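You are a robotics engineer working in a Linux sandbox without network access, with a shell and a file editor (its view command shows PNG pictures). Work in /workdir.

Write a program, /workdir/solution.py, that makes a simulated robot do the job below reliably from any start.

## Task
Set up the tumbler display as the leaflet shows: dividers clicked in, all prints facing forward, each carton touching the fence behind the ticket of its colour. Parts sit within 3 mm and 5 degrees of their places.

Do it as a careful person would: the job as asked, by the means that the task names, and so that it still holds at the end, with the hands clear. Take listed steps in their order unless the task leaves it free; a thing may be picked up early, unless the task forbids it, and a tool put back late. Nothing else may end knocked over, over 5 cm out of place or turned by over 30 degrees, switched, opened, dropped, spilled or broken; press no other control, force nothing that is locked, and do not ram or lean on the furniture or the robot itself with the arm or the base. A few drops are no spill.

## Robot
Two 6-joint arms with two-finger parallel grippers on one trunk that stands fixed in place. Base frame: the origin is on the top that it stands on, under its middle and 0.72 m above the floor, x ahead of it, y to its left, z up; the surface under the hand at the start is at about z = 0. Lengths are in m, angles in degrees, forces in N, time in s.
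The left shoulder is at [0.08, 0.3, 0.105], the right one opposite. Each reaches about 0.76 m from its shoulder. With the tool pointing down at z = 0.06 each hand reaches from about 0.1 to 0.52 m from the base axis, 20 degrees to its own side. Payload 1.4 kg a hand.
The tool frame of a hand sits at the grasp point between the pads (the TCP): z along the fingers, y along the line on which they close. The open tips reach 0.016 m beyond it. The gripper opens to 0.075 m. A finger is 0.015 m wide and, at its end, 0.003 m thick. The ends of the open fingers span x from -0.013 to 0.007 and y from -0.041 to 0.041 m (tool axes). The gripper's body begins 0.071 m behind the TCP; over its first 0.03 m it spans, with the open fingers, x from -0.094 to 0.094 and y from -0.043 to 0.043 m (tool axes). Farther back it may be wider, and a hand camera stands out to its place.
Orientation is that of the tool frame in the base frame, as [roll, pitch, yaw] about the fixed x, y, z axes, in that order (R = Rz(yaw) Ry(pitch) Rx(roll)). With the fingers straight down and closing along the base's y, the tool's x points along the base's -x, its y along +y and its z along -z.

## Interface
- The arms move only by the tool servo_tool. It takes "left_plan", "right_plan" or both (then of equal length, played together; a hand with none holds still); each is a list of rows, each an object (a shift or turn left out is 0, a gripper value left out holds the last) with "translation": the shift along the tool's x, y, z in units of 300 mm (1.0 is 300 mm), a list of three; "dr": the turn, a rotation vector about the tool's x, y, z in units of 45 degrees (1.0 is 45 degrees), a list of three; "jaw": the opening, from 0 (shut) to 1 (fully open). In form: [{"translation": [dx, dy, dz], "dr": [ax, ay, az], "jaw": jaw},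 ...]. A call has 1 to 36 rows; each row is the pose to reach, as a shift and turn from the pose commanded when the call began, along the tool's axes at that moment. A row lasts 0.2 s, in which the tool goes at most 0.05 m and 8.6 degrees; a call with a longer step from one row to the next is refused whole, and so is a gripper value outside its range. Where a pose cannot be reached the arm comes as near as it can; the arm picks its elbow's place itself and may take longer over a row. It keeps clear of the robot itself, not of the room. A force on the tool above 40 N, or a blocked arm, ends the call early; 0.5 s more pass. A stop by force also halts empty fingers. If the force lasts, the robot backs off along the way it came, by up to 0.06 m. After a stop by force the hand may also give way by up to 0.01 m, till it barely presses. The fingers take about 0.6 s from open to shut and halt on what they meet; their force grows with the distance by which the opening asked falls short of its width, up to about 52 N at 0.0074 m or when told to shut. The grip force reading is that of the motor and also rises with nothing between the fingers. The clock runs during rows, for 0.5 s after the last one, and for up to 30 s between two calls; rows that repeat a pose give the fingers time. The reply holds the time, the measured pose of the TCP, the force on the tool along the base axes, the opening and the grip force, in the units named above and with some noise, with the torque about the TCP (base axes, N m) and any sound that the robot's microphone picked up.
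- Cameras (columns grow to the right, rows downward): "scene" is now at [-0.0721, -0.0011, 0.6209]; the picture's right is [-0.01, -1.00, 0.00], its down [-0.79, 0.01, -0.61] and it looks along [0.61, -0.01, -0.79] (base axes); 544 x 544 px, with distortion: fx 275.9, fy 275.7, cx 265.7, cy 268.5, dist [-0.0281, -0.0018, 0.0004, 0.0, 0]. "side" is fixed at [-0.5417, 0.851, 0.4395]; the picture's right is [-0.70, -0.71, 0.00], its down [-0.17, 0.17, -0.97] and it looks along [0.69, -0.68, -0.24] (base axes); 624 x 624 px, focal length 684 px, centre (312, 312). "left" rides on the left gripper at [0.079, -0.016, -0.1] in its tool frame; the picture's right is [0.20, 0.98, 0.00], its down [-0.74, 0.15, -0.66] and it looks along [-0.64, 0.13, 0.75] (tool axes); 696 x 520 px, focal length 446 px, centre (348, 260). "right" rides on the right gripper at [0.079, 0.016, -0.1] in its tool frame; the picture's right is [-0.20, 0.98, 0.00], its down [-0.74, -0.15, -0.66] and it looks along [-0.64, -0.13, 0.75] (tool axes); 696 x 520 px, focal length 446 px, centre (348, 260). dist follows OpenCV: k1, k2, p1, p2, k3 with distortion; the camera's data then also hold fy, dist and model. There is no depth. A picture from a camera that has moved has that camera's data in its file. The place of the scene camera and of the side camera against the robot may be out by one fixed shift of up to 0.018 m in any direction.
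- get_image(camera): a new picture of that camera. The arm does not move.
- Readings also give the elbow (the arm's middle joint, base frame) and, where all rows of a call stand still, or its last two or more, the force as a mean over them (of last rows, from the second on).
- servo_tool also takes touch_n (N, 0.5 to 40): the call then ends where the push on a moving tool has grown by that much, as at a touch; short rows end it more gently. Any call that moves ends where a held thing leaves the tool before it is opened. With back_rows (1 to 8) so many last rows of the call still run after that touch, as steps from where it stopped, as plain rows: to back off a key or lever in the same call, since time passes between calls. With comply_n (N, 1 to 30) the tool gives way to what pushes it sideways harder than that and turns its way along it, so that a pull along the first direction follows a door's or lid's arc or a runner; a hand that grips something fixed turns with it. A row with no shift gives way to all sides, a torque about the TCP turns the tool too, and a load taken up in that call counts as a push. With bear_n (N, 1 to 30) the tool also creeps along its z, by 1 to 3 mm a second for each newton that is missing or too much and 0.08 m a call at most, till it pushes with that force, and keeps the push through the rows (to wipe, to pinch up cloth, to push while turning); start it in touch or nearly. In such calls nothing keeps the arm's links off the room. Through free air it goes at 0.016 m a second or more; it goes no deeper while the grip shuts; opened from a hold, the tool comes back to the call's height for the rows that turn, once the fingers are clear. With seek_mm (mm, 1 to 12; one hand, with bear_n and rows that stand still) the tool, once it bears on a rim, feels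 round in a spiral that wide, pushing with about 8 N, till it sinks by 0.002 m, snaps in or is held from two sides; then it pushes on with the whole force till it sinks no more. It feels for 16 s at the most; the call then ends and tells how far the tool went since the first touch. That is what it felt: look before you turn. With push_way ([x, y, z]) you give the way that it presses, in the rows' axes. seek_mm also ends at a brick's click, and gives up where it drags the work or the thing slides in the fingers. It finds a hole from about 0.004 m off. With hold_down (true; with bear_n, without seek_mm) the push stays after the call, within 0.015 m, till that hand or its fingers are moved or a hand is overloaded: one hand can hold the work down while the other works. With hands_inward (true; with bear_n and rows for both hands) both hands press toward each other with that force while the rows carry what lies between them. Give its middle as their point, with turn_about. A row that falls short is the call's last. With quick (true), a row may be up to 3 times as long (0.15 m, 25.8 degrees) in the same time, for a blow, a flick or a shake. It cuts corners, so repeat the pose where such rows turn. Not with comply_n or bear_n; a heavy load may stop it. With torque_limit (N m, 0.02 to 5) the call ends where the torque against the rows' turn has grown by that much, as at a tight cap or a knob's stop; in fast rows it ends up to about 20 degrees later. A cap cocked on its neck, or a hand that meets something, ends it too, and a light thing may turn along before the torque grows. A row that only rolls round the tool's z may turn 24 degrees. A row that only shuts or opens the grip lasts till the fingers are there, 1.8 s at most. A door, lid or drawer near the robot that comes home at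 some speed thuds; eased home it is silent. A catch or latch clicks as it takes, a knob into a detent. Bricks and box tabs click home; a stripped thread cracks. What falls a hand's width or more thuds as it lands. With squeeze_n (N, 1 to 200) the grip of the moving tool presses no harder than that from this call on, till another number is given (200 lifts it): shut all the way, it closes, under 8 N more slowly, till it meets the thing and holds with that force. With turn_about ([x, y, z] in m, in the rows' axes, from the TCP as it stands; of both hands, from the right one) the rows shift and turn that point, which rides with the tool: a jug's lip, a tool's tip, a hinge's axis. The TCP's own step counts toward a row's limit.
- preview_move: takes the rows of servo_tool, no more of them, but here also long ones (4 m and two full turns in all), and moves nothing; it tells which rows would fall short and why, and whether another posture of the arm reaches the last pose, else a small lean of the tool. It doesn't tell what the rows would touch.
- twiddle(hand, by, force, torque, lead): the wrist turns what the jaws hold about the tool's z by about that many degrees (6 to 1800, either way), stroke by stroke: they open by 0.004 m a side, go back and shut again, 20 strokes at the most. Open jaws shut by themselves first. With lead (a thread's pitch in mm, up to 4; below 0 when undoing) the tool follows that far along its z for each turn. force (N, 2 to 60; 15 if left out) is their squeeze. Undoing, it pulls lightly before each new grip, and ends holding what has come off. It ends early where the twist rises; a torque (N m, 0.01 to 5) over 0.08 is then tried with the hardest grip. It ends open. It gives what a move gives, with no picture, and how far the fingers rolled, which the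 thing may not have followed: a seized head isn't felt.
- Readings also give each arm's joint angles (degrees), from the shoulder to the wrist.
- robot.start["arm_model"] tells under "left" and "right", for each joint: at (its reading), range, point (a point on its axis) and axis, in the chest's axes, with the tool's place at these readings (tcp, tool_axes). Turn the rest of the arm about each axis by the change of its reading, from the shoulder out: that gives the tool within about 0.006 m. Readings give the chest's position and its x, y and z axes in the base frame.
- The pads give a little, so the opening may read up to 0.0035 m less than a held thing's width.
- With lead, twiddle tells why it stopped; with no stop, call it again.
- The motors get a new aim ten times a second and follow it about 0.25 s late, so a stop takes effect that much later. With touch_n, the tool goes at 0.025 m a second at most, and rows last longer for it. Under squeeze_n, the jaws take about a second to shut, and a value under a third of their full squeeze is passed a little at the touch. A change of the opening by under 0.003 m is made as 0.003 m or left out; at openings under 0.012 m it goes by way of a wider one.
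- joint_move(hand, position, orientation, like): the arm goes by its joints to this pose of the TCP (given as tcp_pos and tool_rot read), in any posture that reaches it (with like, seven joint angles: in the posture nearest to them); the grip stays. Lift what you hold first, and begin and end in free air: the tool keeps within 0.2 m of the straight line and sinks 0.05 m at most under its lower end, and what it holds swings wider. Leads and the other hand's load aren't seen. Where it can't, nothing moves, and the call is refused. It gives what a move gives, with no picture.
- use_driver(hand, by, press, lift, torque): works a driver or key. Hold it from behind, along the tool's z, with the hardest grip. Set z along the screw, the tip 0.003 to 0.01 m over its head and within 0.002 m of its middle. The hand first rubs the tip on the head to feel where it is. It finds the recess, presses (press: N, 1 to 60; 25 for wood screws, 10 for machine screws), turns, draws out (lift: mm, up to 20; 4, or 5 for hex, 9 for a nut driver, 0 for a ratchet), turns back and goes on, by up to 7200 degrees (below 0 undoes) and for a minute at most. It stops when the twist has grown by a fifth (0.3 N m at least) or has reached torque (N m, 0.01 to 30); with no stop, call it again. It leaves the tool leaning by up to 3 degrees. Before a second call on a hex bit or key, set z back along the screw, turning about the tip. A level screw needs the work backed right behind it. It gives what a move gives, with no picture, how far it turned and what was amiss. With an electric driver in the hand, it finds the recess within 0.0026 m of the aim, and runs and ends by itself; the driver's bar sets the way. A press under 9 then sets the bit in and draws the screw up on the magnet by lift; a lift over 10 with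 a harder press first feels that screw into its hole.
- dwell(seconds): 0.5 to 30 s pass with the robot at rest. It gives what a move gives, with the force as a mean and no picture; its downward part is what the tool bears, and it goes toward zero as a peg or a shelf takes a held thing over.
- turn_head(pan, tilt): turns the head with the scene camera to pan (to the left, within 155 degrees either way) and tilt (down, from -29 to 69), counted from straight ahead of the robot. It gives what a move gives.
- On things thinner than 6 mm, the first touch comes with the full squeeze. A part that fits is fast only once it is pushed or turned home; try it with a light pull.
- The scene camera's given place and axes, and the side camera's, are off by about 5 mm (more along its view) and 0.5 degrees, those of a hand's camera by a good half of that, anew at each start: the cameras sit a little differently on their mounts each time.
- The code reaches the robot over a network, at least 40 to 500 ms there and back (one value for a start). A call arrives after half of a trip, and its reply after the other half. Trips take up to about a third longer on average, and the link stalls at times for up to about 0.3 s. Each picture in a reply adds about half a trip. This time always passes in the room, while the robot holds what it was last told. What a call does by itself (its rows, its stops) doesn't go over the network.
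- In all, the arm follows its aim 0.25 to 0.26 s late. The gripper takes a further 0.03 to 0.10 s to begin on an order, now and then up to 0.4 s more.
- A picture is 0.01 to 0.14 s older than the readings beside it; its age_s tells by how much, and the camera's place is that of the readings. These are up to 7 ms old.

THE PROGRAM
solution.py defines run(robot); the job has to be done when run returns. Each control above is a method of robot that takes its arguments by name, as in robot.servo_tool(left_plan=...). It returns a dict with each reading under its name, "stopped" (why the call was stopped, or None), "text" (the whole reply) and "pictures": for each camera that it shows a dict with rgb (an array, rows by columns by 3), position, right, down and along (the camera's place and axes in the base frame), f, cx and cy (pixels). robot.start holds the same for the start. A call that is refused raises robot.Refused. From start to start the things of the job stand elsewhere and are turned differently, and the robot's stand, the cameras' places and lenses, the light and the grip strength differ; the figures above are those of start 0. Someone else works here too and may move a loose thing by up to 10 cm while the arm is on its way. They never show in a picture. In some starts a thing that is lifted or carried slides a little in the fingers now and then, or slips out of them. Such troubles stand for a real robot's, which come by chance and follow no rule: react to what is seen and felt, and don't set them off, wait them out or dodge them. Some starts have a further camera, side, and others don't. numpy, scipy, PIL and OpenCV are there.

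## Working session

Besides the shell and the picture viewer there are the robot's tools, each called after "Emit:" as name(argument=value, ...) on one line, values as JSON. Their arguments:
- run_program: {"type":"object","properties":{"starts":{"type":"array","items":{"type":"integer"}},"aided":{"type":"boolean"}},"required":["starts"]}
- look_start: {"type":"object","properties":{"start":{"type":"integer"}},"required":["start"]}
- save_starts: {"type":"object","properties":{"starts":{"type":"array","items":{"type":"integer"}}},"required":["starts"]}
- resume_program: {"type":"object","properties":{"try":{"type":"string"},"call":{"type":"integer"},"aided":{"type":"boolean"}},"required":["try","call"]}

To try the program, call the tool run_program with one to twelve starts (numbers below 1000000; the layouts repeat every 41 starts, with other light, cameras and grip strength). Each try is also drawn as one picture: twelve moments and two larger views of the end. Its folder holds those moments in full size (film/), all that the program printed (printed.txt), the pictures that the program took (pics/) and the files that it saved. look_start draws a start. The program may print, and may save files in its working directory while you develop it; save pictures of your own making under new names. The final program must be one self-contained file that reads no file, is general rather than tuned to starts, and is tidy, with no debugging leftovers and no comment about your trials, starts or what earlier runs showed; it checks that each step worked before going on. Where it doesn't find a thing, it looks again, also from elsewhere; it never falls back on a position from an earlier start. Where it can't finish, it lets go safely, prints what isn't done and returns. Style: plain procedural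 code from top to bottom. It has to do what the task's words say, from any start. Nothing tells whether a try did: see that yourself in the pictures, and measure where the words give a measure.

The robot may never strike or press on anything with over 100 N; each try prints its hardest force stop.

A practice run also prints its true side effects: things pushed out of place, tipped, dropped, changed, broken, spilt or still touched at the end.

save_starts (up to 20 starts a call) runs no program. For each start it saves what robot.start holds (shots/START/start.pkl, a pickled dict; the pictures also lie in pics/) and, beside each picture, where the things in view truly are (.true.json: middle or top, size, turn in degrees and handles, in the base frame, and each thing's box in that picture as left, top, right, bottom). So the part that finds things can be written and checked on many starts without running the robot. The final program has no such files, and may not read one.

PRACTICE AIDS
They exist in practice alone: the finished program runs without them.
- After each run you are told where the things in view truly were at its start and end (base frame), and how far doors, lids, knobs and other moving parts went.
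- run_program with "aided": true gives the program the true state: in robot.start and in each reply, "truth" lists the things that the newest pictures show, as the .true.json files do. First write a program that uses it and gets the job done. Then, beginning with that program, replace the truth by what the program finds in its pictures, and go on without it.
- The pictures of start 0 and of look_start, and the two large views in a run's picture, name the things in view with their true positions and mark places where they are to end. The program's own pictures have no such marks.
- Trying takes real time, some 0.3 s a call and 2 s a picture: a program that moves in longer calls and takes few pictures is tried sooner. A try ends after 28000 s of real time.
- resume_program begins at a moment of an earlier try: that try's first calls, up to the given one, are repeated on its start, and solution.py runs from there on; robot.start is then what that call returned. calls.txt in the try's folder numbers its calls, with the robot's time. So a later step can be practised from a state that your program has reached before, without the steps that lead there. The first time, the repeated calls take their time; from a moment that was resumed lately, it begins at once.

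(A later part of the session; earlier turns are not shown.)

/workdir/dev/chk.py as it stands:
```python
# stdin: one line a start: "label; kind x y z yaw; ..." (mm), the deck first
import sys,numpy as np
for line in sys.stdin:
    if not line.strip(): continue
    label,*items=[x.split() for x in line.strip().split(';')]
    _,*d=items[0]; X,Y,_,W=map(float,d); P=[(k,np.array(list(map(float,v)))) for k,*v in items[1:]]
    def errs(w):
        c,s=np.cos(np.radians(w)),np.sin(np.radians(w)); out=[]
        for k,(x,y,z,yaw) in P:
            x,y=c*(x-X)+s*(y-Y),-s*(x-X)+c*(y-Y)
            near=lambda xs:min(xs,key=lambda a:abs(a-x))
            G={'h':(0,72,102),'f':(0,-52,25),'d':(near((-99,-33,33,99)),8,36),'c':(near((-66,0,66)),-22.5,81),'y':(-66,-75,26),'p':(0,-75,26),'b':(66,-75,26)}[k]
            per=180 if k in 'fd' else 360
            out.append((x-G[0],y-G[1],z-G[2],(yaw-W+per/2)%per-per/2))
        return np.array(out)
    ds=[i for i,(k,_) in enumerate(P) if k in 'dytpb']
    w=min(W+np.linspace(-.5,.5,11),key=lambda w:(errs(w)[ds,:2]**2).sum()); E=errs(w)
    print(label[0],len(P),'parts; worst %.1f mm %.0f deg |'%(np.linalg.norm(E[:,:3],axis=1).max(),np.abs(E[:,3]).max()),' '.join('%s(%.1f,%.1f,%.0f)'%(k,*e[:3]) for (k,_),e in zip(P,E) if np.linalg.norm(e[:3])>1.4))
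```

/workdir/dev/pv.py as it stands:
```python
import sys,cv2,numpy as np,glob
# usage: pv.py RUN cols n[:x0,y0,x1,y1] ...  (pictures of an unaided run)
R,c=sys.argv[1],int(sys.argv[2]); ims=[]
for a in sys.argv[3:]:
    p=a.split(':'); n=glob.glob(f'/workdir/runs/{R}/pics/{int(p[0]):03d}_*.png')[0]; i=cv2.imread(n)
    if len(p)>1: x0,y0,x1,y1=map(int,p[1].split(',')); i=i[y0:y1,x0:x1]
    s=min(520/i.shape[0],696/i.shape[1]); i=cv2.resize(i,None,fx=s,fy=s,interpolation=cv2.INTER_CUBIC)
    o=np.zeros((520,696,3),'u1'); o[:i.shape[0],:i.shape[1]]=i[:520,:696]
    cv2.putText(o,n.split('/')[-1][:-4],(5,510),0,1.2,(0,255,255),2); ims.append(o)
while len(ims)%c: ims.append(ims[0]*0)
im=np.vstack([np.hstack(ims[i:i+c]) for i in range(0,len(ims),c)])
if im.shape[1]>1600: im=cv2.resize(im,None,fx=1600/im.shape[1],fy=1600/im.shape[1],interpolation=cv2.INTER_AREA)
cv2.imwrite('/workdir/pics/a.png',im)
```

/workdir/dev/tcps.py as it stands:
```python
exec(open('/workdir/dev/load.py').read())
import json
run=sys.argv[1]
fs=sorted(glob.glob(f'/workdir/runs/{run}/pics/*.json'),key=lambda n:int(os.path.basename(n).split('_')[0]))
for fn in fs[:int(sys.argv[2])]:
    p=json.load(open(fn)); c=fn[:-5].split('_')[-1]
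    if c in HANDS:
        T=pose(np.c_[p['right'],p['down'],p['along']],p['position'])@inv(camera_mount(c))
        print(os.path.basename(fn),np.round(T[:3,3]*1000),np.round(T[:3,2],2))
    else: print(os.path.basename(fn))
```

Emit:
run_program(starts=[5005,3032,3033,3034,3035])

```text
start 5005: the program ran to its end; ended at 2199 s after 1512 calls; force stops 0; side effects: none; picture: runs/072_start5005/film.png
truly, at the start (base frame, m): display deck middle [0.311, -0.156, 0.019], turned -84.0 degrees; front fence middle [0.338, 0.15, 0.023], turned -90.0 degrees; header board middle [0.384, 0.15, 0.1], turned -90.0 degrees; little tumbler carton middle [0.415, -0.436, 0.063], turned 83.0 degrees; yellow price ticket middle [0.17, -0.43, 0.024], turned -90.0 degrees; little tumbler carton middle [0.282, -0.507, 0.063], turned 37.0 degrees; pink price ticket middle [0.17, -0.492, 0.024], turned -90.0 degrees; little tumbler carton middle [0.321, -0.35, 0.063], turned 23.0 degrees; blue price ticket middle [0.17, -0.368, 0.024], turned -90.0 degrees; lane divider middle [0.21, 0.18, 0.034], turned -90.0 degrees; lane divider middle [0.21, 0.14, 0.034], turned -90.0 degrees; lane divider middle [0.21, 0.1, 0.034], turned -90.0 degrees; lane divider middle [0.21, 0.06, 0.034], turned -90.0 degrees; tumbler shipping case middle [0.6, 0.36, 0.068], turned -87.0 degrees; leaflet middle [0.558, -0.138, 0.133], turned -98.0 degrees
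truly, at the end (base frame, m): display deck middle [0.32, -0.192, 0.019], turned -67.0 degrees; front fence middle [0.272, -0.212, 0.025], turned -67.0 degrees; header board middle [0.384, -0.164, 0.102], turned -67.0 degrees; little tumbler carton middle [0.273, -0.139, 0.081], turned -67.0 degrees; yellow price ticket middle [0.226, -0.162, 0.026], turned -67.0 degrees; little tumbler carton middle [0.299, -0.199, 0.081], turned -67.0 degrees; pink price ticket middle [0.251, -0.221, 0.026], turned -67.0 degrees; little tumbler carton middle [0.325, -0.26, 0.081], turned -67.0 degrees; blue price ticket middle [0.277, -0.283, 0.026], turned -67.0 degrees; lane divider middle [0.341, -0.22, 0.036], turned -67.0 degrees; lane divider middle [0.289, -0.098, 0.036], turned -67.0 degrees; lane divider middle [0.315, -0.159, 0.036], turned -66.0 degrees; lane divider middle [0.367, -0.28, 0.036], turned -67.0 degrees
Trouble: the header is not where it was
The display is set up.

start 3032: the program ran to its end; ended at 1123 s after 558 calls; force stops 0; side effects: none; picture: runs/072_start3032/film.png
truly, at the start (base frame, m): display deck middle [0.392, -0.219, 0.019], turned -73.0 degrees; front fence middle [0.438, 0.1, 0.023], turned -90.0 degrees; header board middle [0.484, 0.1, 0.1], turned -90.0 degrees; little tumbler carton middle [0.506, -0.483, 0.063], turned 53.0 degrees; yellow price ticket middle [0.27, -0.48, 0.024], turned -90.0 degrees; little tumbler carton middle [0.333, -0.626, 0.063], turned -43.0 degrees; pink price ticket middle [0.27, -0.542, 0.024], turned -90.0 degrees; little tumbler carton middle [0.354, -0.483, 0.063], turned -122.0 degrees; blue price ticket middle [0.27, -0.418, 0.024], turned -90.0 degrees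; lane divider middle [0.31, 0.13, 0.034], turned -90.0 degrees; lane divider middle [0.31, 0.09, 0.034], turned -90.0 degrees; lane divider middle [0.31, 0.05, 0.034], turned -90.0 degrees; lane divider middle [0.31, 0.01, 0.034], turned -90.0 degrees; tumbler shipping case middle [0.7, 0.31, 0.068], turned -87.0 degrees
truly, at the end (base frame, m): display deck middle [0.403, -0.163, 0.019], turned 0.0 degrees; front fence middle [0.438, 0.1, 0.023], turned -90.0 degrees; header board middle [0.403, -0.091, 0.102], turned 0.0 degrees; little tumbler carton middle [0.506, -0.483, 0.063], turned 53.0 degrees; yellow price ticket middle [0.27, -0.48, 0.024], turned -90.0 degrees; little tumbler carton middle [0.333, -0.626, 0.063], turned -43.0 degrees; pink price ticket middle [0.27, -0.542, 0.024], turned -90.0 degrees; little tumbler carton middle [0.354, -0.483, 0.063], turned -122.0 degrees; blue price ticket middle [0.27, -0.418, 0.024], turned -90.0 degrees; lane divider middle [0.37, -0.155, 0.036], turned 0.0 degrees; lane divider middle [0.304, -0.155, 0.036], turned 0.0 degrees; lane divider middle [0.436, -0.155, 0.036], turned 0.0 degrees; lane divider middle [0.49, -0.177, 0.02], turned 91.0 degrees
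Trouble: the divider 4 slipped out of the fingers
Trouble: the divider 4 is not where it was
Trouble: the divider 4 is not where it was
Trouble: the divider 4 is not where it was
Trouble: no hand can pinch the divider 4
Trouble: the divider 4 is not where it was
Trouble: the divider 4 is not where it was
Trouble: the divider 4 is not where it was
Not done: the divider at 99 mm, the fence at 0 mm, the carton at -66 mm, the carton at 0 mm, the carton at 66 mm, the ticket at -66 mm, the ticket at 0 mm, the ticket at 66 mm (the divider 4 is not where it was).

start 3033: the program ran to its end; ended at 1352 s after 949 calls; force stops 0; side effects: none; picture: runs/072_start3033/film.png
truly, at the start (base frame, m): display deck middle [0.262, -0.209, 0.019], turned 104.0 degrees; front fence middle [0.388, 0.1, 0.023], turned -90.0 degrees; header board middle [0.434, 0.1, 0.1], turned -90.0 degrees; little tumbler carton middle [0.384, -0.489, 0.063], turned 55.0 degrees; yellow price ticket middle [0.22, -0.48, 0.024], turned -90.0 degrees; little tumbler carton middle [0.29, -0.504, 0.063], turned -1.0 degrees; pink price ticket middle [0.22, -0.542, 0.024], turned -90.0 degrees; little tumbler carton middle [0.438, -0.357, 0.063], turned 89.0 degrees; blue price ticket middle [0.22, -0.418, 0.024], turned -90.0 degrees; lane divider middle [0.26, 0.13, 0.034], turned -90.0 degrees; lane divider middle [0.26, 0.09, 0.034], turned -90.0 degrees; lane divider middle [0.26, 0.05, 0.034], turned -90.0 degrees; lane divider middle [0.26, 0.01, 0.034], turned -90.0 degrees; leaflet middle [0.638, -0.305, 0.133], turned -86.0 degrees; tumbler shipping case middle [0.65, 0.31, 0.068], turned -87.0 degrees
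truly, at the end (base frame, m): display deck middle [0.323, -0.193, 0.019], turned -63.0 degrees; front fence middle [0.277, -0.217, 0.025], turned -63.0 degrees; header board middle [0.387, -0.16, 0.102], turned -63.0 degrees; little tumbler carton middle [0.272, -0.144, 0.081], turned -63.0 degrees; yellow price ticket middle [0.225, -0.168, 0.026], turned -63.0 degrees; little tumbler carton middle [0.302, -0.202, 0.081], turned -63.0 degrees; pink price ticket middle [0.256, -0.227, 0.026], turned -63.0 degrees; little tumbler carton middle [0.332, -0.261, 0.081], turned -63.0 degrees; blue price ticket middle [0.285, -0.286, 0.026], turned -63.0 degrees; lane divider middle [0.345, -0.219, 0.036], turned -63.0 degrees; lane divider middle [0.285, -0.101, 0.036], turned -63.0 degrees; lane divider middle [0.315, -0.16, 0.036], turned -63.0 degrees; lane divider middle [0.375, -0.277, 0.036], turned -63.0 degrees
The display is set up.

start 3034: the program ran to its end; ended at 1624 s after 1089 calls; force stops 1, the hardest at 40 N; side effects: none; picture: runs/072_start3034/film.png
truly, at the start (base frame, m): display deck middle [0.279, 0.031, 0.019], turned -168.0 degrees; front fence middle [0.438, 0.3, 0.023], turned -90.0 degrees; header board middle [0.484, 0.3, 0.1], turned -90.0 degrees; little tumbler carton middle [0.463, -0.308, 0.063], turned 82.0 degrees; yellow price ticket middle [0.27, -0.28, 0.024], turned -90.0 degrees; little tumbler carton middle [0.423, -0.399, 0.063], turned -14.0 degrees; pink price ticket middle [0.27, -0.342, 0.024], turned -90.0 degrees; little tumbler carton middle [0.424, -0.199, 0.063], turned -18.0 degrees; blue price ticket middle [0.27, -0.218, 0.024], turned -90.0 degrees; lane divider middle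 [0.31, 0.33, 0.034], turned -90.0 degrees; lane divider middle [0.31, 0.29, 0.034], turned -90.0 degrees; lane divider middle [0.31, 0.25, 0.034], turned -90.0 degrees; lane divider middle [0.31, 0.21, 0.034], turned -90.0 degrees; leaflet middle [0.696, -0.102, 0.133], turned -87.0 degrees
truly, at the end (base frame, m): display deck middle [0.307, 0.001, 0.019], turned -144.0 degrees; front fence middle [0.276, 0.043, 0.025], turned -144.0 degrees; header board middle [0.35, -0.058, 0.102], turned -144.0 degrees; little tumbler carton middle [0.346, 0.058, 0.081], turned -144.0 degrees; yellow price ticket middle [0.316, 0.101, 0.026], turned -144.0 degrees; little tumbler carton middle [0.293, 0.019, 0.081], turned -144.0 degrees; pink price ticket middle [0.262, 0.062, 0.026], turned -144.0 degrees; little tumbler carton middle [0.239, -0.021, 0.081], turned -144.0 degrees; blue price ticket middle [0.209, 0.023, 0.026], turned -144.0 degrees; lane divider middle [0.231, -0.064, 0.036], turned -144.0 degrees; lane divider middle [0.285, -0.025, 0.036], turned -143.0 degrees; lane divider middle [0.391, 0.053, 0.036], turned -144.0 degrees; lane divider middle [0.338, 0.014, 0.036], turned -144.0 degrees
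The display is set up.

start 3035: the program ran to its end; ended at 1841 s after 1190 calls; force stops 0; side effects: none; picture: runs/072_start3035/film.png
truly, at the start (base frame, m): display deck middle [0.335, -0.071, 0.019], turned -161.0 degrees; front fence middle [0.388, 0.2, 0.023], turned -90.0 degrees; header board middle [0.434, 0.2, 0.1], turned -90.0 degrees; little tumbler carton middle [0.461, -0.337, 0.063], turned 72.0 degrees; yellow price ticket middle [0.22, -0.38, 0.024], turned -90.0 degrees; little tumbler carton middle [0.437, -0.45, 0.063], turned -19.0 degrees; pink price ticket middle [0.22, -0.442, 0.024], turned -90.0 degrees; little tumbler carton middle [0.343, -0.308, 0.063], turned 92.0 degrees; blue price ticket middle [0.22, -0.318, 0.024], turned -90.0 degrees; lane divider middle [0.26, 0.23, 0.034], turned -90.0 degrees; lane divider middle [0.26, 0.19, 0.034], turned -90.0 degrees; lane divider middle [0.26, 0.15, 0.034], turned -90.0 degrees; lane divider middle [0.26, 0.11, 0.034], turned -90.0 degrees; leaflet middle [0.634, -0.163, 0.133], turned -87.0 degrees; tumbler shipping case middle [0.65, 0.41, 0.068], turned -87.0 degrees
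truly, at the end (base frame, m): display deck middle [0.333, -0.1, 0.019], turned -119.0 degrees; front fence middle [0.287, -0.075, 0.025], turned -119.0 degrees; header board middle [0.398, -0.136, 0.102], turned -119.0 degrees; little tumbler carton middle [0.344, -0.032, 0.081], turned -119.0 degrees; yellow price ticket middle [0.299, -0.007, 0.026], turned -119.0 degrees; little tumbler carton middle [0.313, -0.088, 0.081], turned -119.0 degrees; pink price ticket middle [0.267, -0.064, 0.026], turned -119.0 degrees; little tumbler carton middle [0.282, -0.146, 0.081], turned -119.0 degrees; blue price ticket middle [0.235, -0.122, 0.026], turned -119.0 degrees; lane divider middle [0.292, -0.191, 0.036], turned -119.0 degrees; lane divider middle [0.324, -0.133, 0.036], turned -118.0 degrees; lane divider middle [0.356, -0.075, 0.036], turned -119.0 degrees; lane divider middle [0.387, -0.017, 0.036], turned -119.0 degrees
The display is set up.
```

```bash
cd /workdir; python3 dev/chk.py <<'E'
5005; D 320 -192 19 -67; f 272 -212 25 -67; h 384 -164 102 -67; c 273 -139 81 -67; y 226 -162 26 -67; c 299 -199 81 -67; p 251 -221 26 -67; c 325 -260 81 -67; b 277 -283 26 -67; d 341 -220 36 -67; d 289 -98 36 -67; d 315 -159 36 -66; d 367 -280 36 -67
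3033; D 323 -193 19 -63; f 277 -217 25 -63; h 387 -160 102 -63; c 272 -144 81 -63; y 225 -168 26 -63; c 302 -202 81 -63; p 256 -227 26 -63; c 332 -261 81 -63; b 285 -286 26 -63; d 345 -219 36 -63; d 285 -101 36 -63; d 315 -160 36 -63; d 375 -277 36 -63
3034; D 307 1 19 -144; f 276 43 25 -144; h 350 -58 102 -144; c 346 58 81 -144; y 316 101 26 -144; c 293 19 81 -144; p 262 62 26 -144; c 239 -21 81 -144; b 209 23 26 -144; d 231 -64 36 -144; d 285 -25 36 -143; d 391 53 36 -144; d 338 14 36 -144
3035; D 333 -100 19 -119; f 287 -75 25 -119; h 398 -136 102 -119; c 344 -32 81 -119; y 299 -7 26 -119; c 313 -88 81 -119; p 267 -64 26 -119; c 282 -146 81 -119; b 235 -122 26 -119; d 292 -191 36 -119; d 324 -133 36 -118; d 356 -75 36 -119; d 387 -17 36 -119
E
python3 dev/tcps.py 072_start3032 900 | tail -100; cat src/k_fallen.py
```

```text
5005 12 parts; worst 2.2 mm 1 deg | h(-0.5,-2.1,0) y(1.4,0.4,0) c(-1.8,0.4,0) c(-1.5,0.3,0)
3033 12 parts; worst 1.5 mm 0 deg | c(-1.5,-0.3,0)
3034 12 parts; worst 1.9 mm 1 deg | c(1.9,0.1,0)
3035 12 parts; worst 2.3 mm 1 deg | h(0.4,2.3,0)
296_right.json [ 372. -193.  110.] [ 0.12  0.59 -0.8 ]
300_left.json [181.  -8. 128.] [ 0.25 -0.84 -0.47]
301_right.json [ 366. -157.   85.] [ 0.11  0.59 -0.8 ]
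303_left.json [181.  -8. 128.] [ 0.25 -0.84 -0.47]
304_right.json [ 365. -153.   64.] [ 0.1   0.59 -0.8 ]
337_right.json [ 305. -161.  160.] [ 0.43  0.55 -0.71]
338_scene.json
341_right.json [281.  45. 119.] [ 0.51  0.02 -0.86]
343_right.json [284.  59.  84.] [ 0.51  0.02 -0.86]
345_right.json [299.  57.  65.] [ 0.52  0.02 -0.86]
349_right.json [309.  55.  76.] [ 0.51  0.01 -0.86]
351_right.json [ 431. -195.  104.] [ 0.12  0.59 -0.8 ]
355_left.json [280. -42. 326.] [ 0.32 -0.48 -0.81]
356_right.json [ 429. -158.   86.] [ 0.11  0.58 -0.8 ]
358_left.json [280. -43. 326.] [ 0.32 -0.48 -0.81]
359_right.json [ 433. -153.   67.] [ 0.11  0.59 -0.8 ]
394_right.json [ 359. -182.  141.] [ 0.45  0.17 -0.88]
395_scene.json
398_right.json [280.  17.  79.] [ 0.62  0.02 -0.79]
400_right.json [294.  19.  62.] [ 0.62  0.02 -0.78]
404_right.json [309.  17.  78.] [ 0.62  0.01 -0.78]
406_right.json [ 498. -196.  106.] [ 0.12  0.52 -0.85]
413_left.json [247.  95. 102.] [ 0.28 -0.72 -0.64]
414_left.json [247.  95. 102.] [ 0.28 -0.72 -0.64]
418_right.json [257. -36. 139.] [ 0.53 -0.01 -0.85]
419_right.json [257. -36. 139.] [ 0.53 -0.01 -0.85]
421_scene.json
422_scene.json
423_scene.json
425_right.json [ 300. -176.  143.] [ 0.11  0.58 -0.81]
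428_left.json [ 216. -133.  153.] [ 0.47 -0.72 -0.52]
431_right.json [473.  -2. 160.] [ 0.79 -0.51 -0.36]
435_left.json [560. 177. 224.] [ 0.68 -0.07 -0.73]
438_right.json [485. 118. 183.] [ 0.83 -0.02 -0.55]
441_left.json [514. 169. 202.] [ 0.24 -0.34 -0.91]
445_left.json [306.  89.  73.] [-0.11  0.1  -0.99]
446_left.json [306.  89.  73.] [-0.11  0.1  -0.99]
449_right.json [244. -10. 104.] [ 0.34  0.23 -0.91]
450_right.json [244. -10. 104.] [ 0.34  0.23 -0.91]
452_scene.json
453_scene.json
454_scene.json
456_right.json [ 554. -446.  206.] [ 0.46  0.03 -0.89]
459_left.json [ 377. -243.  274.] [ 0.3  -0.86 -0.42]
462_right.json [ 565. -400.  101.] [ 0.67 -0.25 -0.7 ]
466_left.json [ 364. -289.  154.] [ 0.6  -0.53 -0.6 ]
469_right.json [ 459. -402.  142.] [ 0.58 -0.69 -0.43]
472_left.json [ 293. -224.  230.] [ 0.21 -0.91 -0.37]
475_left.json [296. 112. 116.] [ 0.58 -0.38 -0.72]
476_left.json [296. 112. 116.] [ 0.58 -0.38 -0.72]
480_right.json [252. -31. 105.] [ 0.64  0.28 -0.71]
481_right.json [253. -32. 105.] [ 0.64  0.28 -0.71]
483_scene.json
484_scene.json
485_scene.json
487_right.json [ 246. -162.  156.] [ 0.71  0.46 -0.53]
490_left.json [ 226. -121.  254.] [ 0.15 -0.72 -0.68]
493_right.json [ 239. -134.   94.] [ 0.5   0.61 -0.62]
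496_left.json [191. -93.  70.] [ 0.1  -0.41 -0.91]
500_right.json [ 210. -155.   98.] [ 0.04  0.28 -0.96]
503_left.json [281. -50. 263.] [-0.46 -0.8  -0.39]
506_left.json [273.  87. 135.] [-0.07 -0.11 -0.99]
507_left.json [273.  87. 135.] [-0.07 -0.11 -0.99]
510_right.json [212. -51.  96.] [ 0.5   0.32 -0.81]
511_right.json [212. -51.  96.] [ 0.5   0.32 -0.81]
513_scene.json
514_scene.json
515_scene.json
517_right.json [421. -33. 282.] [ 0.52  0.19 -0.83]
520_left.json [458.  38. 113.] [ 0.39 -0.31 -0.87]
523_right.json [497.  75. 182.] [ 0.81 -0.16 -0.56]
526_left.json [473.  -9. 160.] [ 0.28 -0.85 -0.44]
529_right.json [348.  45. 258.] [ 0.72 -0.05 -0.69]
533_left.json [375.  27. 170.] [ 0.46  0.12 -0.88]
535_scene.json
536_scene.json
538_right.json [487.  54. 170.] [ 0.83 -0.12 -0.55]
541_left.json [520. 109. 142.] [ 0.34 -0.46 -0.82]
544_right.json [492.  37. 297.] [ 0.77  0.25 -0.59]
547_left.json [572. 168. 201.] [ 0.79 -0.32 -0.53]
550_right.json [518. 109. 171.] [ 0.72  0.06 -0.69]
554_left.json [641. 229. 284.] [ 0.62 -0.67 -0.41]
556_scene.json
557_scene.json
558_scene.json
560_right.json [ 546. -340.   81.] [ 0.52 -0.44 -0.73]
563_left.json [ 409. -317.  185.] [ 0.55 -0.77 -0.33]
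566_right.json [ 467. -394.  166.] [ 0.53 -0.06 -0.84]
569_left.json [ 319. -315.  232.] [ 0.27 -0.84 -0.47]
572_right.json [ 484. -388.  160.] [ 0.63 -0.47 -0.62]
576_left.json [ 384. -253.  212.] [ 0.48 -0.74 -0.47]
578_scene.json
579_scene.json
580_scene.json
582_right.json [364.  54. 215.] [ 0.71  0.09 -0.7 ]
585_left.json [507.  81. 136.] [ 0.13 -0.46 -0.88]
588_right.json [567.  69. 195.] [ 0.86 -0.17 -0.49]
591_left.json [510. 159. 188.] [ 0.37 -0.78 -0.51]
594_right.json [450.  40. 197.] [ 0.81 -0.43 -0.4 ]
598_left.json [492. 132. 165.] [ 0.12 -0.4  -0.91]

# ---------------------------------------------------------------- plates that have fallen flat
# Such a plate is pinched by its edges and laid on a carton, so that it juts out and can be taken by its faces.

# The arm's angles with which it shows the underside of a pinched plate to the other hand.
SHOWING = {hand: np.array([25 * SIDE[hand], -15, 110, 5, -50 * SIDE[hand], 0]) * DEG for hand in HANDS}


def pinch_set(kind):
    """Poses of the tool on a lying plate's edges, the fingertips level with its back; how much each is disliked."""
    x, spin, tilt = np.reshape(np.meshgrid((-0.15, 0, 0.15), np.arange(0, 360, 90 if kind == 'ticket' else 180) * DEG,
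                                           np.arange(-30, 31, 10) * DEG), (3, -1))
    poses = turn(2, spin) @ shift(x * SIZE[kind][0] * MM, 0, 0.005 * np.abs(np.sin(tilt))) @ turn(1, np.pi + tilt)
    return inv(LYING[kind]) @ poses @ shift(z=-0.016), np.abs(x) + 2.5 * tilt ** 2


PINCHES = {kind: pinch_set(kind) for kind in TELLING}


def pinched(name):
    return name not in CARTONS and abs(THINGS[name]['at'][1, 1]) < 0.5


def ease_to_pinch(hand, name, tools):
    """How easily a hand comes down on a lying plate with the tool at each of these poses."""
    poses = np.stack([shift(z=0.003) @ tools, shift(z=0.04) @ tools])
    return ease(hand, poses, HANDLING[THINGS[name]['kind']]['wide'], obstacles(name))


def has_room(name, poses):
    """At which of these poses a plate would lie clear of all but what is under it."""
    return gap(carry(shift(z=0.02) @ poses, THINGS[name]['shape']['points'][::7]), 0, obstacles(name)) > 0.015


def upended(name):
    """A thing's pose on its base, were its top where its foot is thought to be."""
    return THINGS[name]['at'] @ shift(z=SIZE[THINGS[name]['kind']][2] * MM) @ turn(1, np.pi)


def examine(name):
    """Looks closely at how a plate lies; a slight tilt counts as none. Tells whether it is clear where its top is.
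    What turns out not to be the plate is noted as a decoy."""
    thing, kind, vote, looks = THINGS[name], THINGS[name]['kind'], 0, 0
    for hand in nearer_first(pose_of(name)[:3, 3]) * 3:
        if looks >= 2 and (abs(vote) > 0.3 or looks == 4):
            break
        park(other(hand))
        if not watch(hand, name, facing=FACE_ON):
            continue
        view = take_view(hand)
        for landmark in ('deck', *RACKS):
            locate(view, landmark)
        if not ((looks or pose_of(name)[2, 3] > 0.1) and locate(view, name)):
            vote, looks = 0, 0
            if not find(view, name, 0.5):
                continue
        vote, looks = vote + read_top(view, name), looks + 1
        DEV.say('  top', name, vote, f(pose_of(name) @ inv(LYING[kind])))  #D
        if vote < -0.15:
            set_thing(name, None, upended(name), (3, 3, 3, 3, 3, 2))
            vote = -vote
    if not looks:
        thing['decoys'] = thing.get('decoys', [])[-1:] + [box(pose_of(name), np.add(SIZE[kind], 10), (0, 0, -5))]
        lose(name)
    thing['decoys'] = []
    lying = LYING[kind] @ turn(2, np.pi * (pose_of(name)[2, 1] > 0))
    under = pose_of(name) @ inv(lying)
    level = place(*under[:2, 3], yaw_of(under), under[2, 3])
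    tilt = twist(inv(level) @ under)
    set_thing(name, None, level @ nudge(tilt * (np.abs(tilt) > 3.5 * DEG)) @ lying, (3, 3, 3, 0.5, 0.5, 1.5), seat=None)
    return vote > 0.3


def touch_down(hand, name, grasp, opening):
    """Sets the tool down at a pose on a lying plate, till the fingertips bear lightly. Gives that pose (base frame)."""
    park(other(hand))
    approach(hand, shift(z=0.04) @ pose_of(name) @ grasp, name, opening)
    ARMS[hand]['away'] = inv(pose_of(hand)) @ shift(z=0.04) @ pose_of(hand)
    for z in (0.02, 0.006):
        if not look([hand], name):
            lose(name)
        goal = pose_of(name) @ grasp
        settle(hand, shift(z=z) @ goal, goal[:3, 3] + (0, 0, z))
    glide(hand, [shift(z=0.006) @ goal, goal], 0.003, [np.zeros(6), push((0, 0, -2), shift(*goal[:3, 3]))])
    return goal


def drag_plate(name):
    """Drags a lying plate under the shut fingers to where it can be pinched. Tells whether a hand can do that."""
    here, kind, boxes = pose_of(name), THINGS[name]['kind'], obstacles(name)
    moves = RANDOM.normal(size=(5000, 2)) * RANDOM.uniform(0.03, 0.12, (5000, 1))
    moves = moves[norm(moves, axis=1) > 0.02]
    ways = shift(*(np.linspace(0, 1, 12)[:, None, None] * moves).T, 0.004) @ here
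    gaps = gap(carry(ways, THINGS[name]['shape']['points'][::5]), 0, boxes[1:])
    moves = shift(*moves[(gaps > np.minimum(gaps[:, :1] - 0.001, 0.004)).all(1)][:250].T)
    pinches = turn(2, np.pi * (here[2, 1] > 0)) @ PINCHES[kind][0]
    later = np.max([ease_to_pinch(hand, name, moves[:, None] @ here @ pinches).max(1) for hand in HANDS], 0)
    some = np.argsort(norm(moves[:, :2, 3], axis=1) - 0.2 * later)[:60]
    x, spin, tilt = np.reshape(np.meshgrid((-0.42, -0.2, 0, 0.2, 0.42), np.arange(0, 360, 45) * DEG,
                                           (-0.3, 0.2, 0.6, 0.9)), (3, -1))
    tips = shift(x * SIZE[kind][0] * MM, 0, 0.003 + 0.005 * np.abs(tilt)) @ turn(2, spin) @ turn(1, np.pi + tilt)
    touches = turn(2, np.pi * (here[2, 1] > 0)) @ inv(LYING[kind]) @ tips @ shift(z=-0.016)
    ends = 0 * moves[some, None] + np.eye(4), moves[some, None]
    tools = [shift(z=z) @ move @ here @ touches for move in ends for z in (0.004, 0.04)]
    eases = np.minimum([ease(hand, np.stack(tools), 0, boxes) for hand in HANDS], later[some, None])
    far = norm(moves[some, :2, 3], axis=1)[:, None]
    liking = np.where(eases > 0, np.minimum(eases, 0.6) - 2 * far - np.abs(x), -np.inf)
    DEV.say('DRAG', name, len(moves), (later > 0).sum(), (eases > 0).sum(), liking.max())  #D
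    if eases.max() <= 0:
        return False
    k, move, touch = np.unravel_index(liking.argmax(), liking.shape)
    hand, move = HANDS[k], moves[some[move]]
    DEV.say('  drag', hand, f(move), f(here @ touches[touch]))  #D
    start = touch_down(hand, name, touches[touch], 0)
    tools, pull = [start, start, move @ start, move @ start], move[:3, 3] / norm(move[:3, 3]) - (0, 0, 3)
    glide(hand, tools, 0.005, [push(share * pull, shift(*T[:3, 3])) for share, T in zip((0.6, 1, 1, 0), tools)])
    set_thing(name, None, shift(*(pose_of(hand) - start)[:2, 3]) @ pose_of(name), (12, 12, 2, 1, 1, 15))
    let_go(hand, 0.02)
    if not look([hand, 'scene'], name):
        lose(name)
    return True


def pinch(hand, name, grasp):
    """Pinches a lying plate by its edges, with the fingertips on what it lies on, and lifts it."""
    kind = THINGS[name]['kind']
    goal = touch_down(hand, name, grasp, HANDLING[kind]['wide'])
    grip(hand, 0, GENTLE if kind == 'ticket' else 2 * GENTLE)
    DEV.say('  pinched', ARMS[hand]['width'], f(inv(goal) @ pose_of(hand)), ARMS[hand]['force'])  #D
    if abs(ARMS[hand]['width'] + 0.001 - np.abs(grasp[:3, 1]) @ SIZE[kind] * MM) > 0.003:
        grip(hand, HANDLING[kind]['wide'])
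        lose(name)
    set_thing(name, hand, inv(grasp), [0] * 6, retries=0)
    glide(hand, [shift(z=0.04) @ goal])
    look_at_held(hand, name)


def show(hand, name):
    """Holds up a ticket that lay on its face, so that the other hand sees which way round its price is.
    Tells whether it did."""
    travel(hand, SHOWING[hand])
    vote = 0
    for _ in range(4):
        if inspect(name, [other(hand)], FACE_ON):
            view = take_view(other(hand))
            vote += read_top({**view, 'free': view['bare']}, name)
            DEV.say('  top', name, vote)  #D
            if abs(vote) > 0.2:
                at = upended(name) if vote < 0 else THINGS[name]['at']
                set_thing(name, hand, at @ turn(2, np.pi * (at[2, 1] > 0)), [0] * 6)
                break
    park(other(hand))
    return abs(vote) > 0.2


def onward_scores(name, poses, goals):
    """For each hand, each of these poses of a plate and each grasp: how well it brings the plate to one of the goals
    (base frame), or else back to its rack."""
    slots = [pose_of(rack) @ slots[name] @ turn(2, [0, np.pi]) for rack, slots in RACKS.items() if name in slots][0]
    scores = [grasp_scores(name, poses, place[None]) for place in (*goals, *slots)]
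    return np.maximum(np.max(scores[:-2], 0), np.max(scores[-2:], 0) - 0.2)


def best_perch(hand, name, goals, pinches, liking):
    """How well a hand can lay a plate on a carton so that it can be taken on to one of the goals (base frame).
    Also gives which of the pinches does that, the carton, and the plate's pose on it."""
    kind, count = THINGS[name]['kind'], 1000 + 4000 // len(pinches)
    cartons = RANDOM.choice([carton for carton in CARTONS if not lies(carton)], count)
    x, y = np.clip(RANDOM.uniform(-0.04, 0.04, (2, count)), -0.021, 0.021) * (0.6 if kind == 'fence' else 1)
    lying = LYING[kind] @ turn(2, np.pi * (pinches[0, 1, 2] < 0))
    ats = place(x, y, RANDOM.uniform(-np.pi, np.pi, count), 0.125) @ lying
    poses = np.array([pose_of(carton) for carton in cartons]) @ ats
    eases = np.array([ease_to_pinch(hand, name, poses @ grasp) for grasp in pinches]) * has_room(name, poses)
    scores = np.where(eases > 0, np.sqrt(np.abs(eases)) + np.c_[liking], -np.inf)
    some = np.flatnonzero(scores.max(0) > -1)[:25000 // len(GRASPS[kind][0])]
    if not len(some):
        return -np.inf, 0, None, None
    onward = onward_scores(name, poses[some], goals).max((0, 2))
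    scores = np.minimum(scores[:, some], onward) + 0.3 * onward
    chosen, k = np.unravel_index(scores.argmax(), scores.shape)
    DEV.say('  perch', hand, len(some), (onward > -1).sum(), g([scores.max(), onward[k]], 2), cartons[some[k]], f(ats[some[k]] @ inv(LYING[kind])))  #D
    return scores.max(), chosen, str(cartons[some[k]]), ats[some[k]]


def choose_pinch(name, goals):
    """The hand and the pinch for a lying plate, at best one that brings it to a perch. None, if it is boxed in."""
    pinches, dislike = PINCHES[THINGS[name]['kind']]
    pinches, plans = turn(2, np.pi * (pose_of(name)[2, 1] > 0)) @ pinches, []
    for hand in HANDS:
        eases = ease_to_pinch(hand, name, pose_of(name) @ pinches)
        liking = np.sqrt(np.clip(eases, 0, 0.6)) - 0.8 - dislike
        some = [k for k in np.argsort(-liking) if eases[k] > 0][:16]
        if some:
            score, chosen, _, _ = best_perch(hand, name, goals, pinches[some], liking[some])
            plans.append((score, liking[some[0]] + RANDOM.uniform(0, 0.3), hand, pinches[some[chosen]]))
    return max(plans, key=lambda plan: plan[:2], default=[None] * 4)[2:]


def pass_on(hand, name):
    """Lays a pinched plate on the table or the dividers' rack; if it can be, where the other hand can pinch it."""
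    x, y, yaw = RANDOM.uniform(-1, 1, (3, 1500))
    places = np.concatenate([place(0.27 + 0.19 * x, 0.3 * y, np.pi * yaw),
                             pose_of('divider rack') @ place(0.03 * x, 0.055 * y, np.pi * yaw, 0.0155)[:300]])
    poses = on_a_side(name, places)
    eases = ease_of_held(hand, name, poses)
    if eases.max() <= 0:
        raise Trouble(f'there is no room to lay the {name} down')
    some, kind = np.flatnonzero(eases > 0), THINGS[name]['kind']
    theirs = ease_to_pinch(other(hand), name, places[some, None] @ LYING[kind] @ PINCHES[kind][0]).max(1)
    DEV.say('  pass on', len(some), (theirs > 0).sum())  #D
    set_down(hand, name, poses[some[(np.minimum(eases[some], theirs) + 0.2 * eases[some]).argmax()]])


def perch(hand, name, goals):
    """Lays a pinched plate on a carton, or else passes it on."""
    plans = [best_perch(hand, name, goals, inv(THINGS[name]['at'])[None], [0]) for _ in range(2)]
    score, _, carton, at = max(plans, key=lambda plan: plan[0])
    if score < -1:
        return pass_on(hand, name)
    set_thing('place', carton, at, [0] * 6)
    approach(hand, shift(z=0.04) @ tool_for(name, np.eye(4)), 'place')
    look_at_held(hand, name)
    eyes = observe(hand, name)
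    for z in (0.012, 0.0015):
        measure(eyes, name)
        settle(hand, shift(z=z) @ tool_for(name, np.eye(4)), pose_of('place')[:3, 3] + (0, 0, z))
    set_thing(name, None, pose_of('place'), (2, 2, 1.5, 0.7, 0.7, 2))
    ARMS[hand]['away'] = inv(pose_of(hand)) @ shift(z=0.04) @ pose_of(hand)
    let_go(hand, HANDLING[THINGS[name]['kind']]['wide'])
    if not look(eyes, name):
        lose(name)


def pick_up(name, goals):
    """Gets a plate that lies flat into a hand that can bring it to one of the goals (base frame), or to its rack."""
    known, aside = examine(name), []
    for _ in range(8):
        scores = onward_scores(name, pose_of(name)[None], goals)[:, 0]
        if known and scores.max() > -1:
            k, chosen = np.unravel_index(scores.argmax(), scores.shape)
            DEV.say('PLAN', name, 'perched', scores.max(), HANDS[k], f(GRASPS[THINGS[name]['kind']][0][chosen]))  #D
            park(other(HANDS[k]))
            return take(HANDS[k], name, chosen)
        hand, grasp = choose_pinch(name, goals)
        if hand is None:
            if not drag_plate(name) and not make_room(name, 0.2, aside):
                raise Trouble(f'no hand can pinch the {name}')
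            known = examine(name)
            continue
        DEV.say('PINCH', name, hand, f(pose_of(name) @ grasp))  #D
        pinch(hand, name, grasp)
        if not known and THINGS[name]['kind'] == 'ticket':
            known = show(hand, name)
        perch(hand, name, goals)
        known = known or examine(name)
    raise Trouble(f'no hand can take the {name} by its faces')
```

View /workdir/runs/072_start3032/film.png

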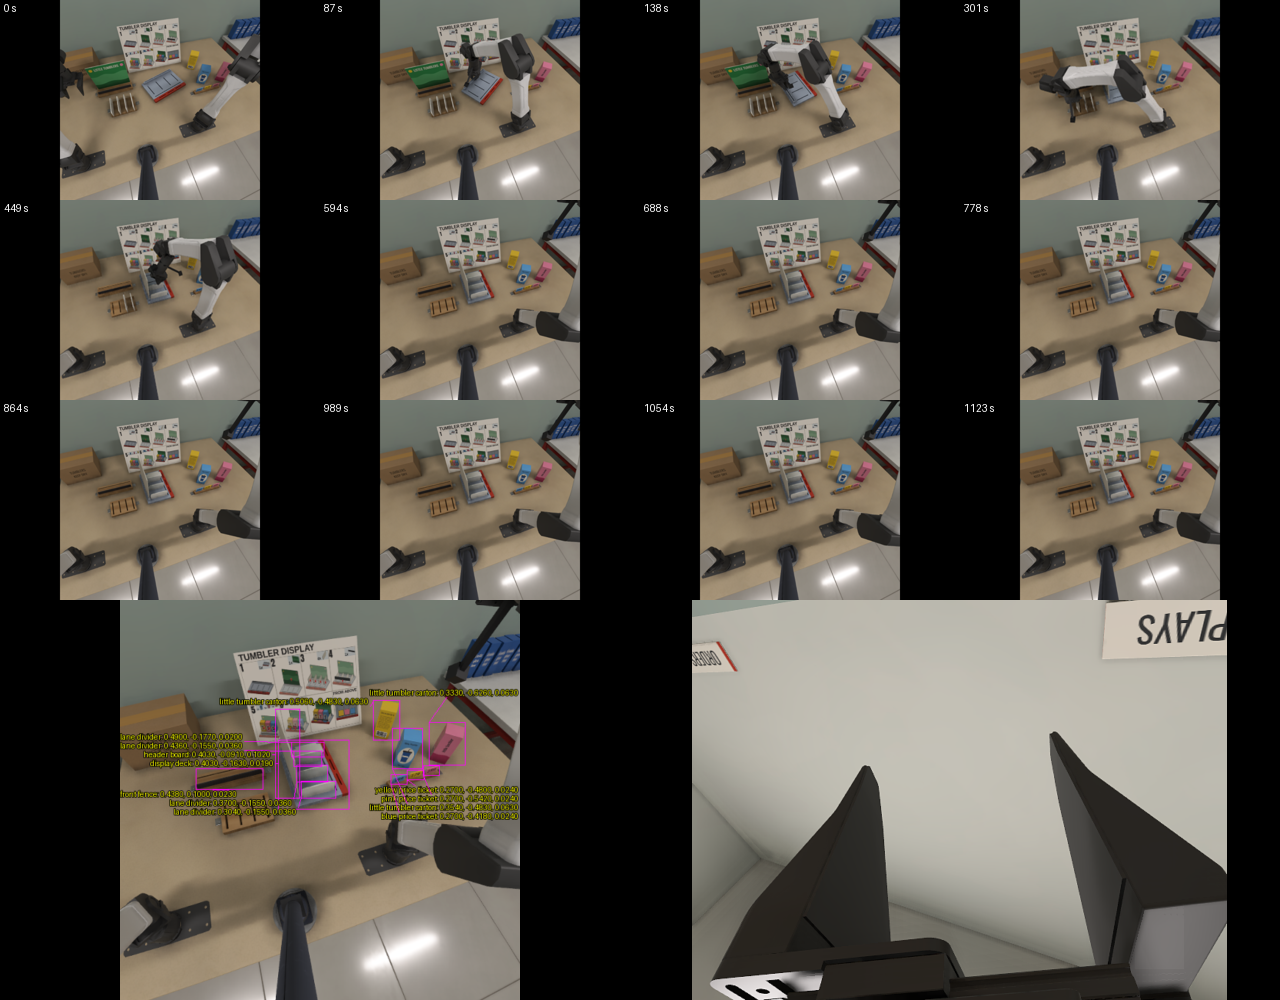

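```bash
cd /workdir; python3 dev/pv.py 072_start3032 4 406 421:150,100,400,300 425 428 431 456 459 466 487 490 563 569; grep -n "slipped out" -B22 -A6 src/e_motion.py; sed -n 403,424p runs/072_start3032/calls.txt
```

```text
24-def other(hand):
25-    return HANDS[1 - HANDS.index(hand)]
26-
27-
28-def read(reply):
29-    for hand, arm in ARMS.items():
30-        R = Rotation.from_euler('xyz', reply[hand + '_tool_rot'], degrees=True).as_matrix()
31-        q = (np.array(reply[hand + '_joint angles'])[[0, 1, 3, 4, 5, 6]] - (0, 0, 0, 0, 90, 0)) * DEG
32-        q[[0, 4, 5]] *= SIDE[hand]
33-        arm['q'] = read_angles(hand, pose(R, reply[hand + '_tcp_pos']), q)
34-        arm['width'] = reply[hand + '_gripper_width']
35-        arm['force'] = np.array(reply[hand + '_contact_force'])
36-
37-
38-def check_grips():
39-    """Notes a part that has left the fingers as lost somewhere under them."""
40-    for hand in HANDS:
41-        for name in riders_of(hand):
42-            across = SIZE[THINGS[name]['kind']][np.abs(THINGS[name]['at'][1, :3]).argmax()] * MM
43-            if ARMS[hand]['width'] < max(EMPTY, across - 0.008):
44-                here = pose_of(name)
45-                set_thing(name, None, place(*here[:2, 3], yaw_of(here)), ON_TABLE, lost=True)
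46:                raise Trouble(f'the {name} slipped out of the fingers')
47-
48-
49-def send(hand, aims, opening=None, **options):
50-    """Gives the motors these angles, a row each. Tells why the arm stopped early, if it did."""
51-    arm = ARMS[hand]
52-    for first in range(0, len(aims), 36):
403 643.3 s servo_tool
404 647.9 s servo_tool
405 648.0 s get_image
406 654.3 s servo_tool
407 659.3 s servo_tool
408 659.5 s get_image
409 665.9 s servo_tool
410 670.4 s servo_tool
411 670.6 s get_image
412 671.0 s get_image
413 675.2 s servo_tool
414 680.7 s servo_tool
415 680.8 s get_image
416 681.2 s get_image
417 686.3 s servo_tool
418 686.4 s get_image
419 686.8 s get_image
420 688.4 s get_image
421 692.7 s servo_tool
422 692.8 s get_image
423 698.6 s servo_tool
424 703.4 s servo_tool
```

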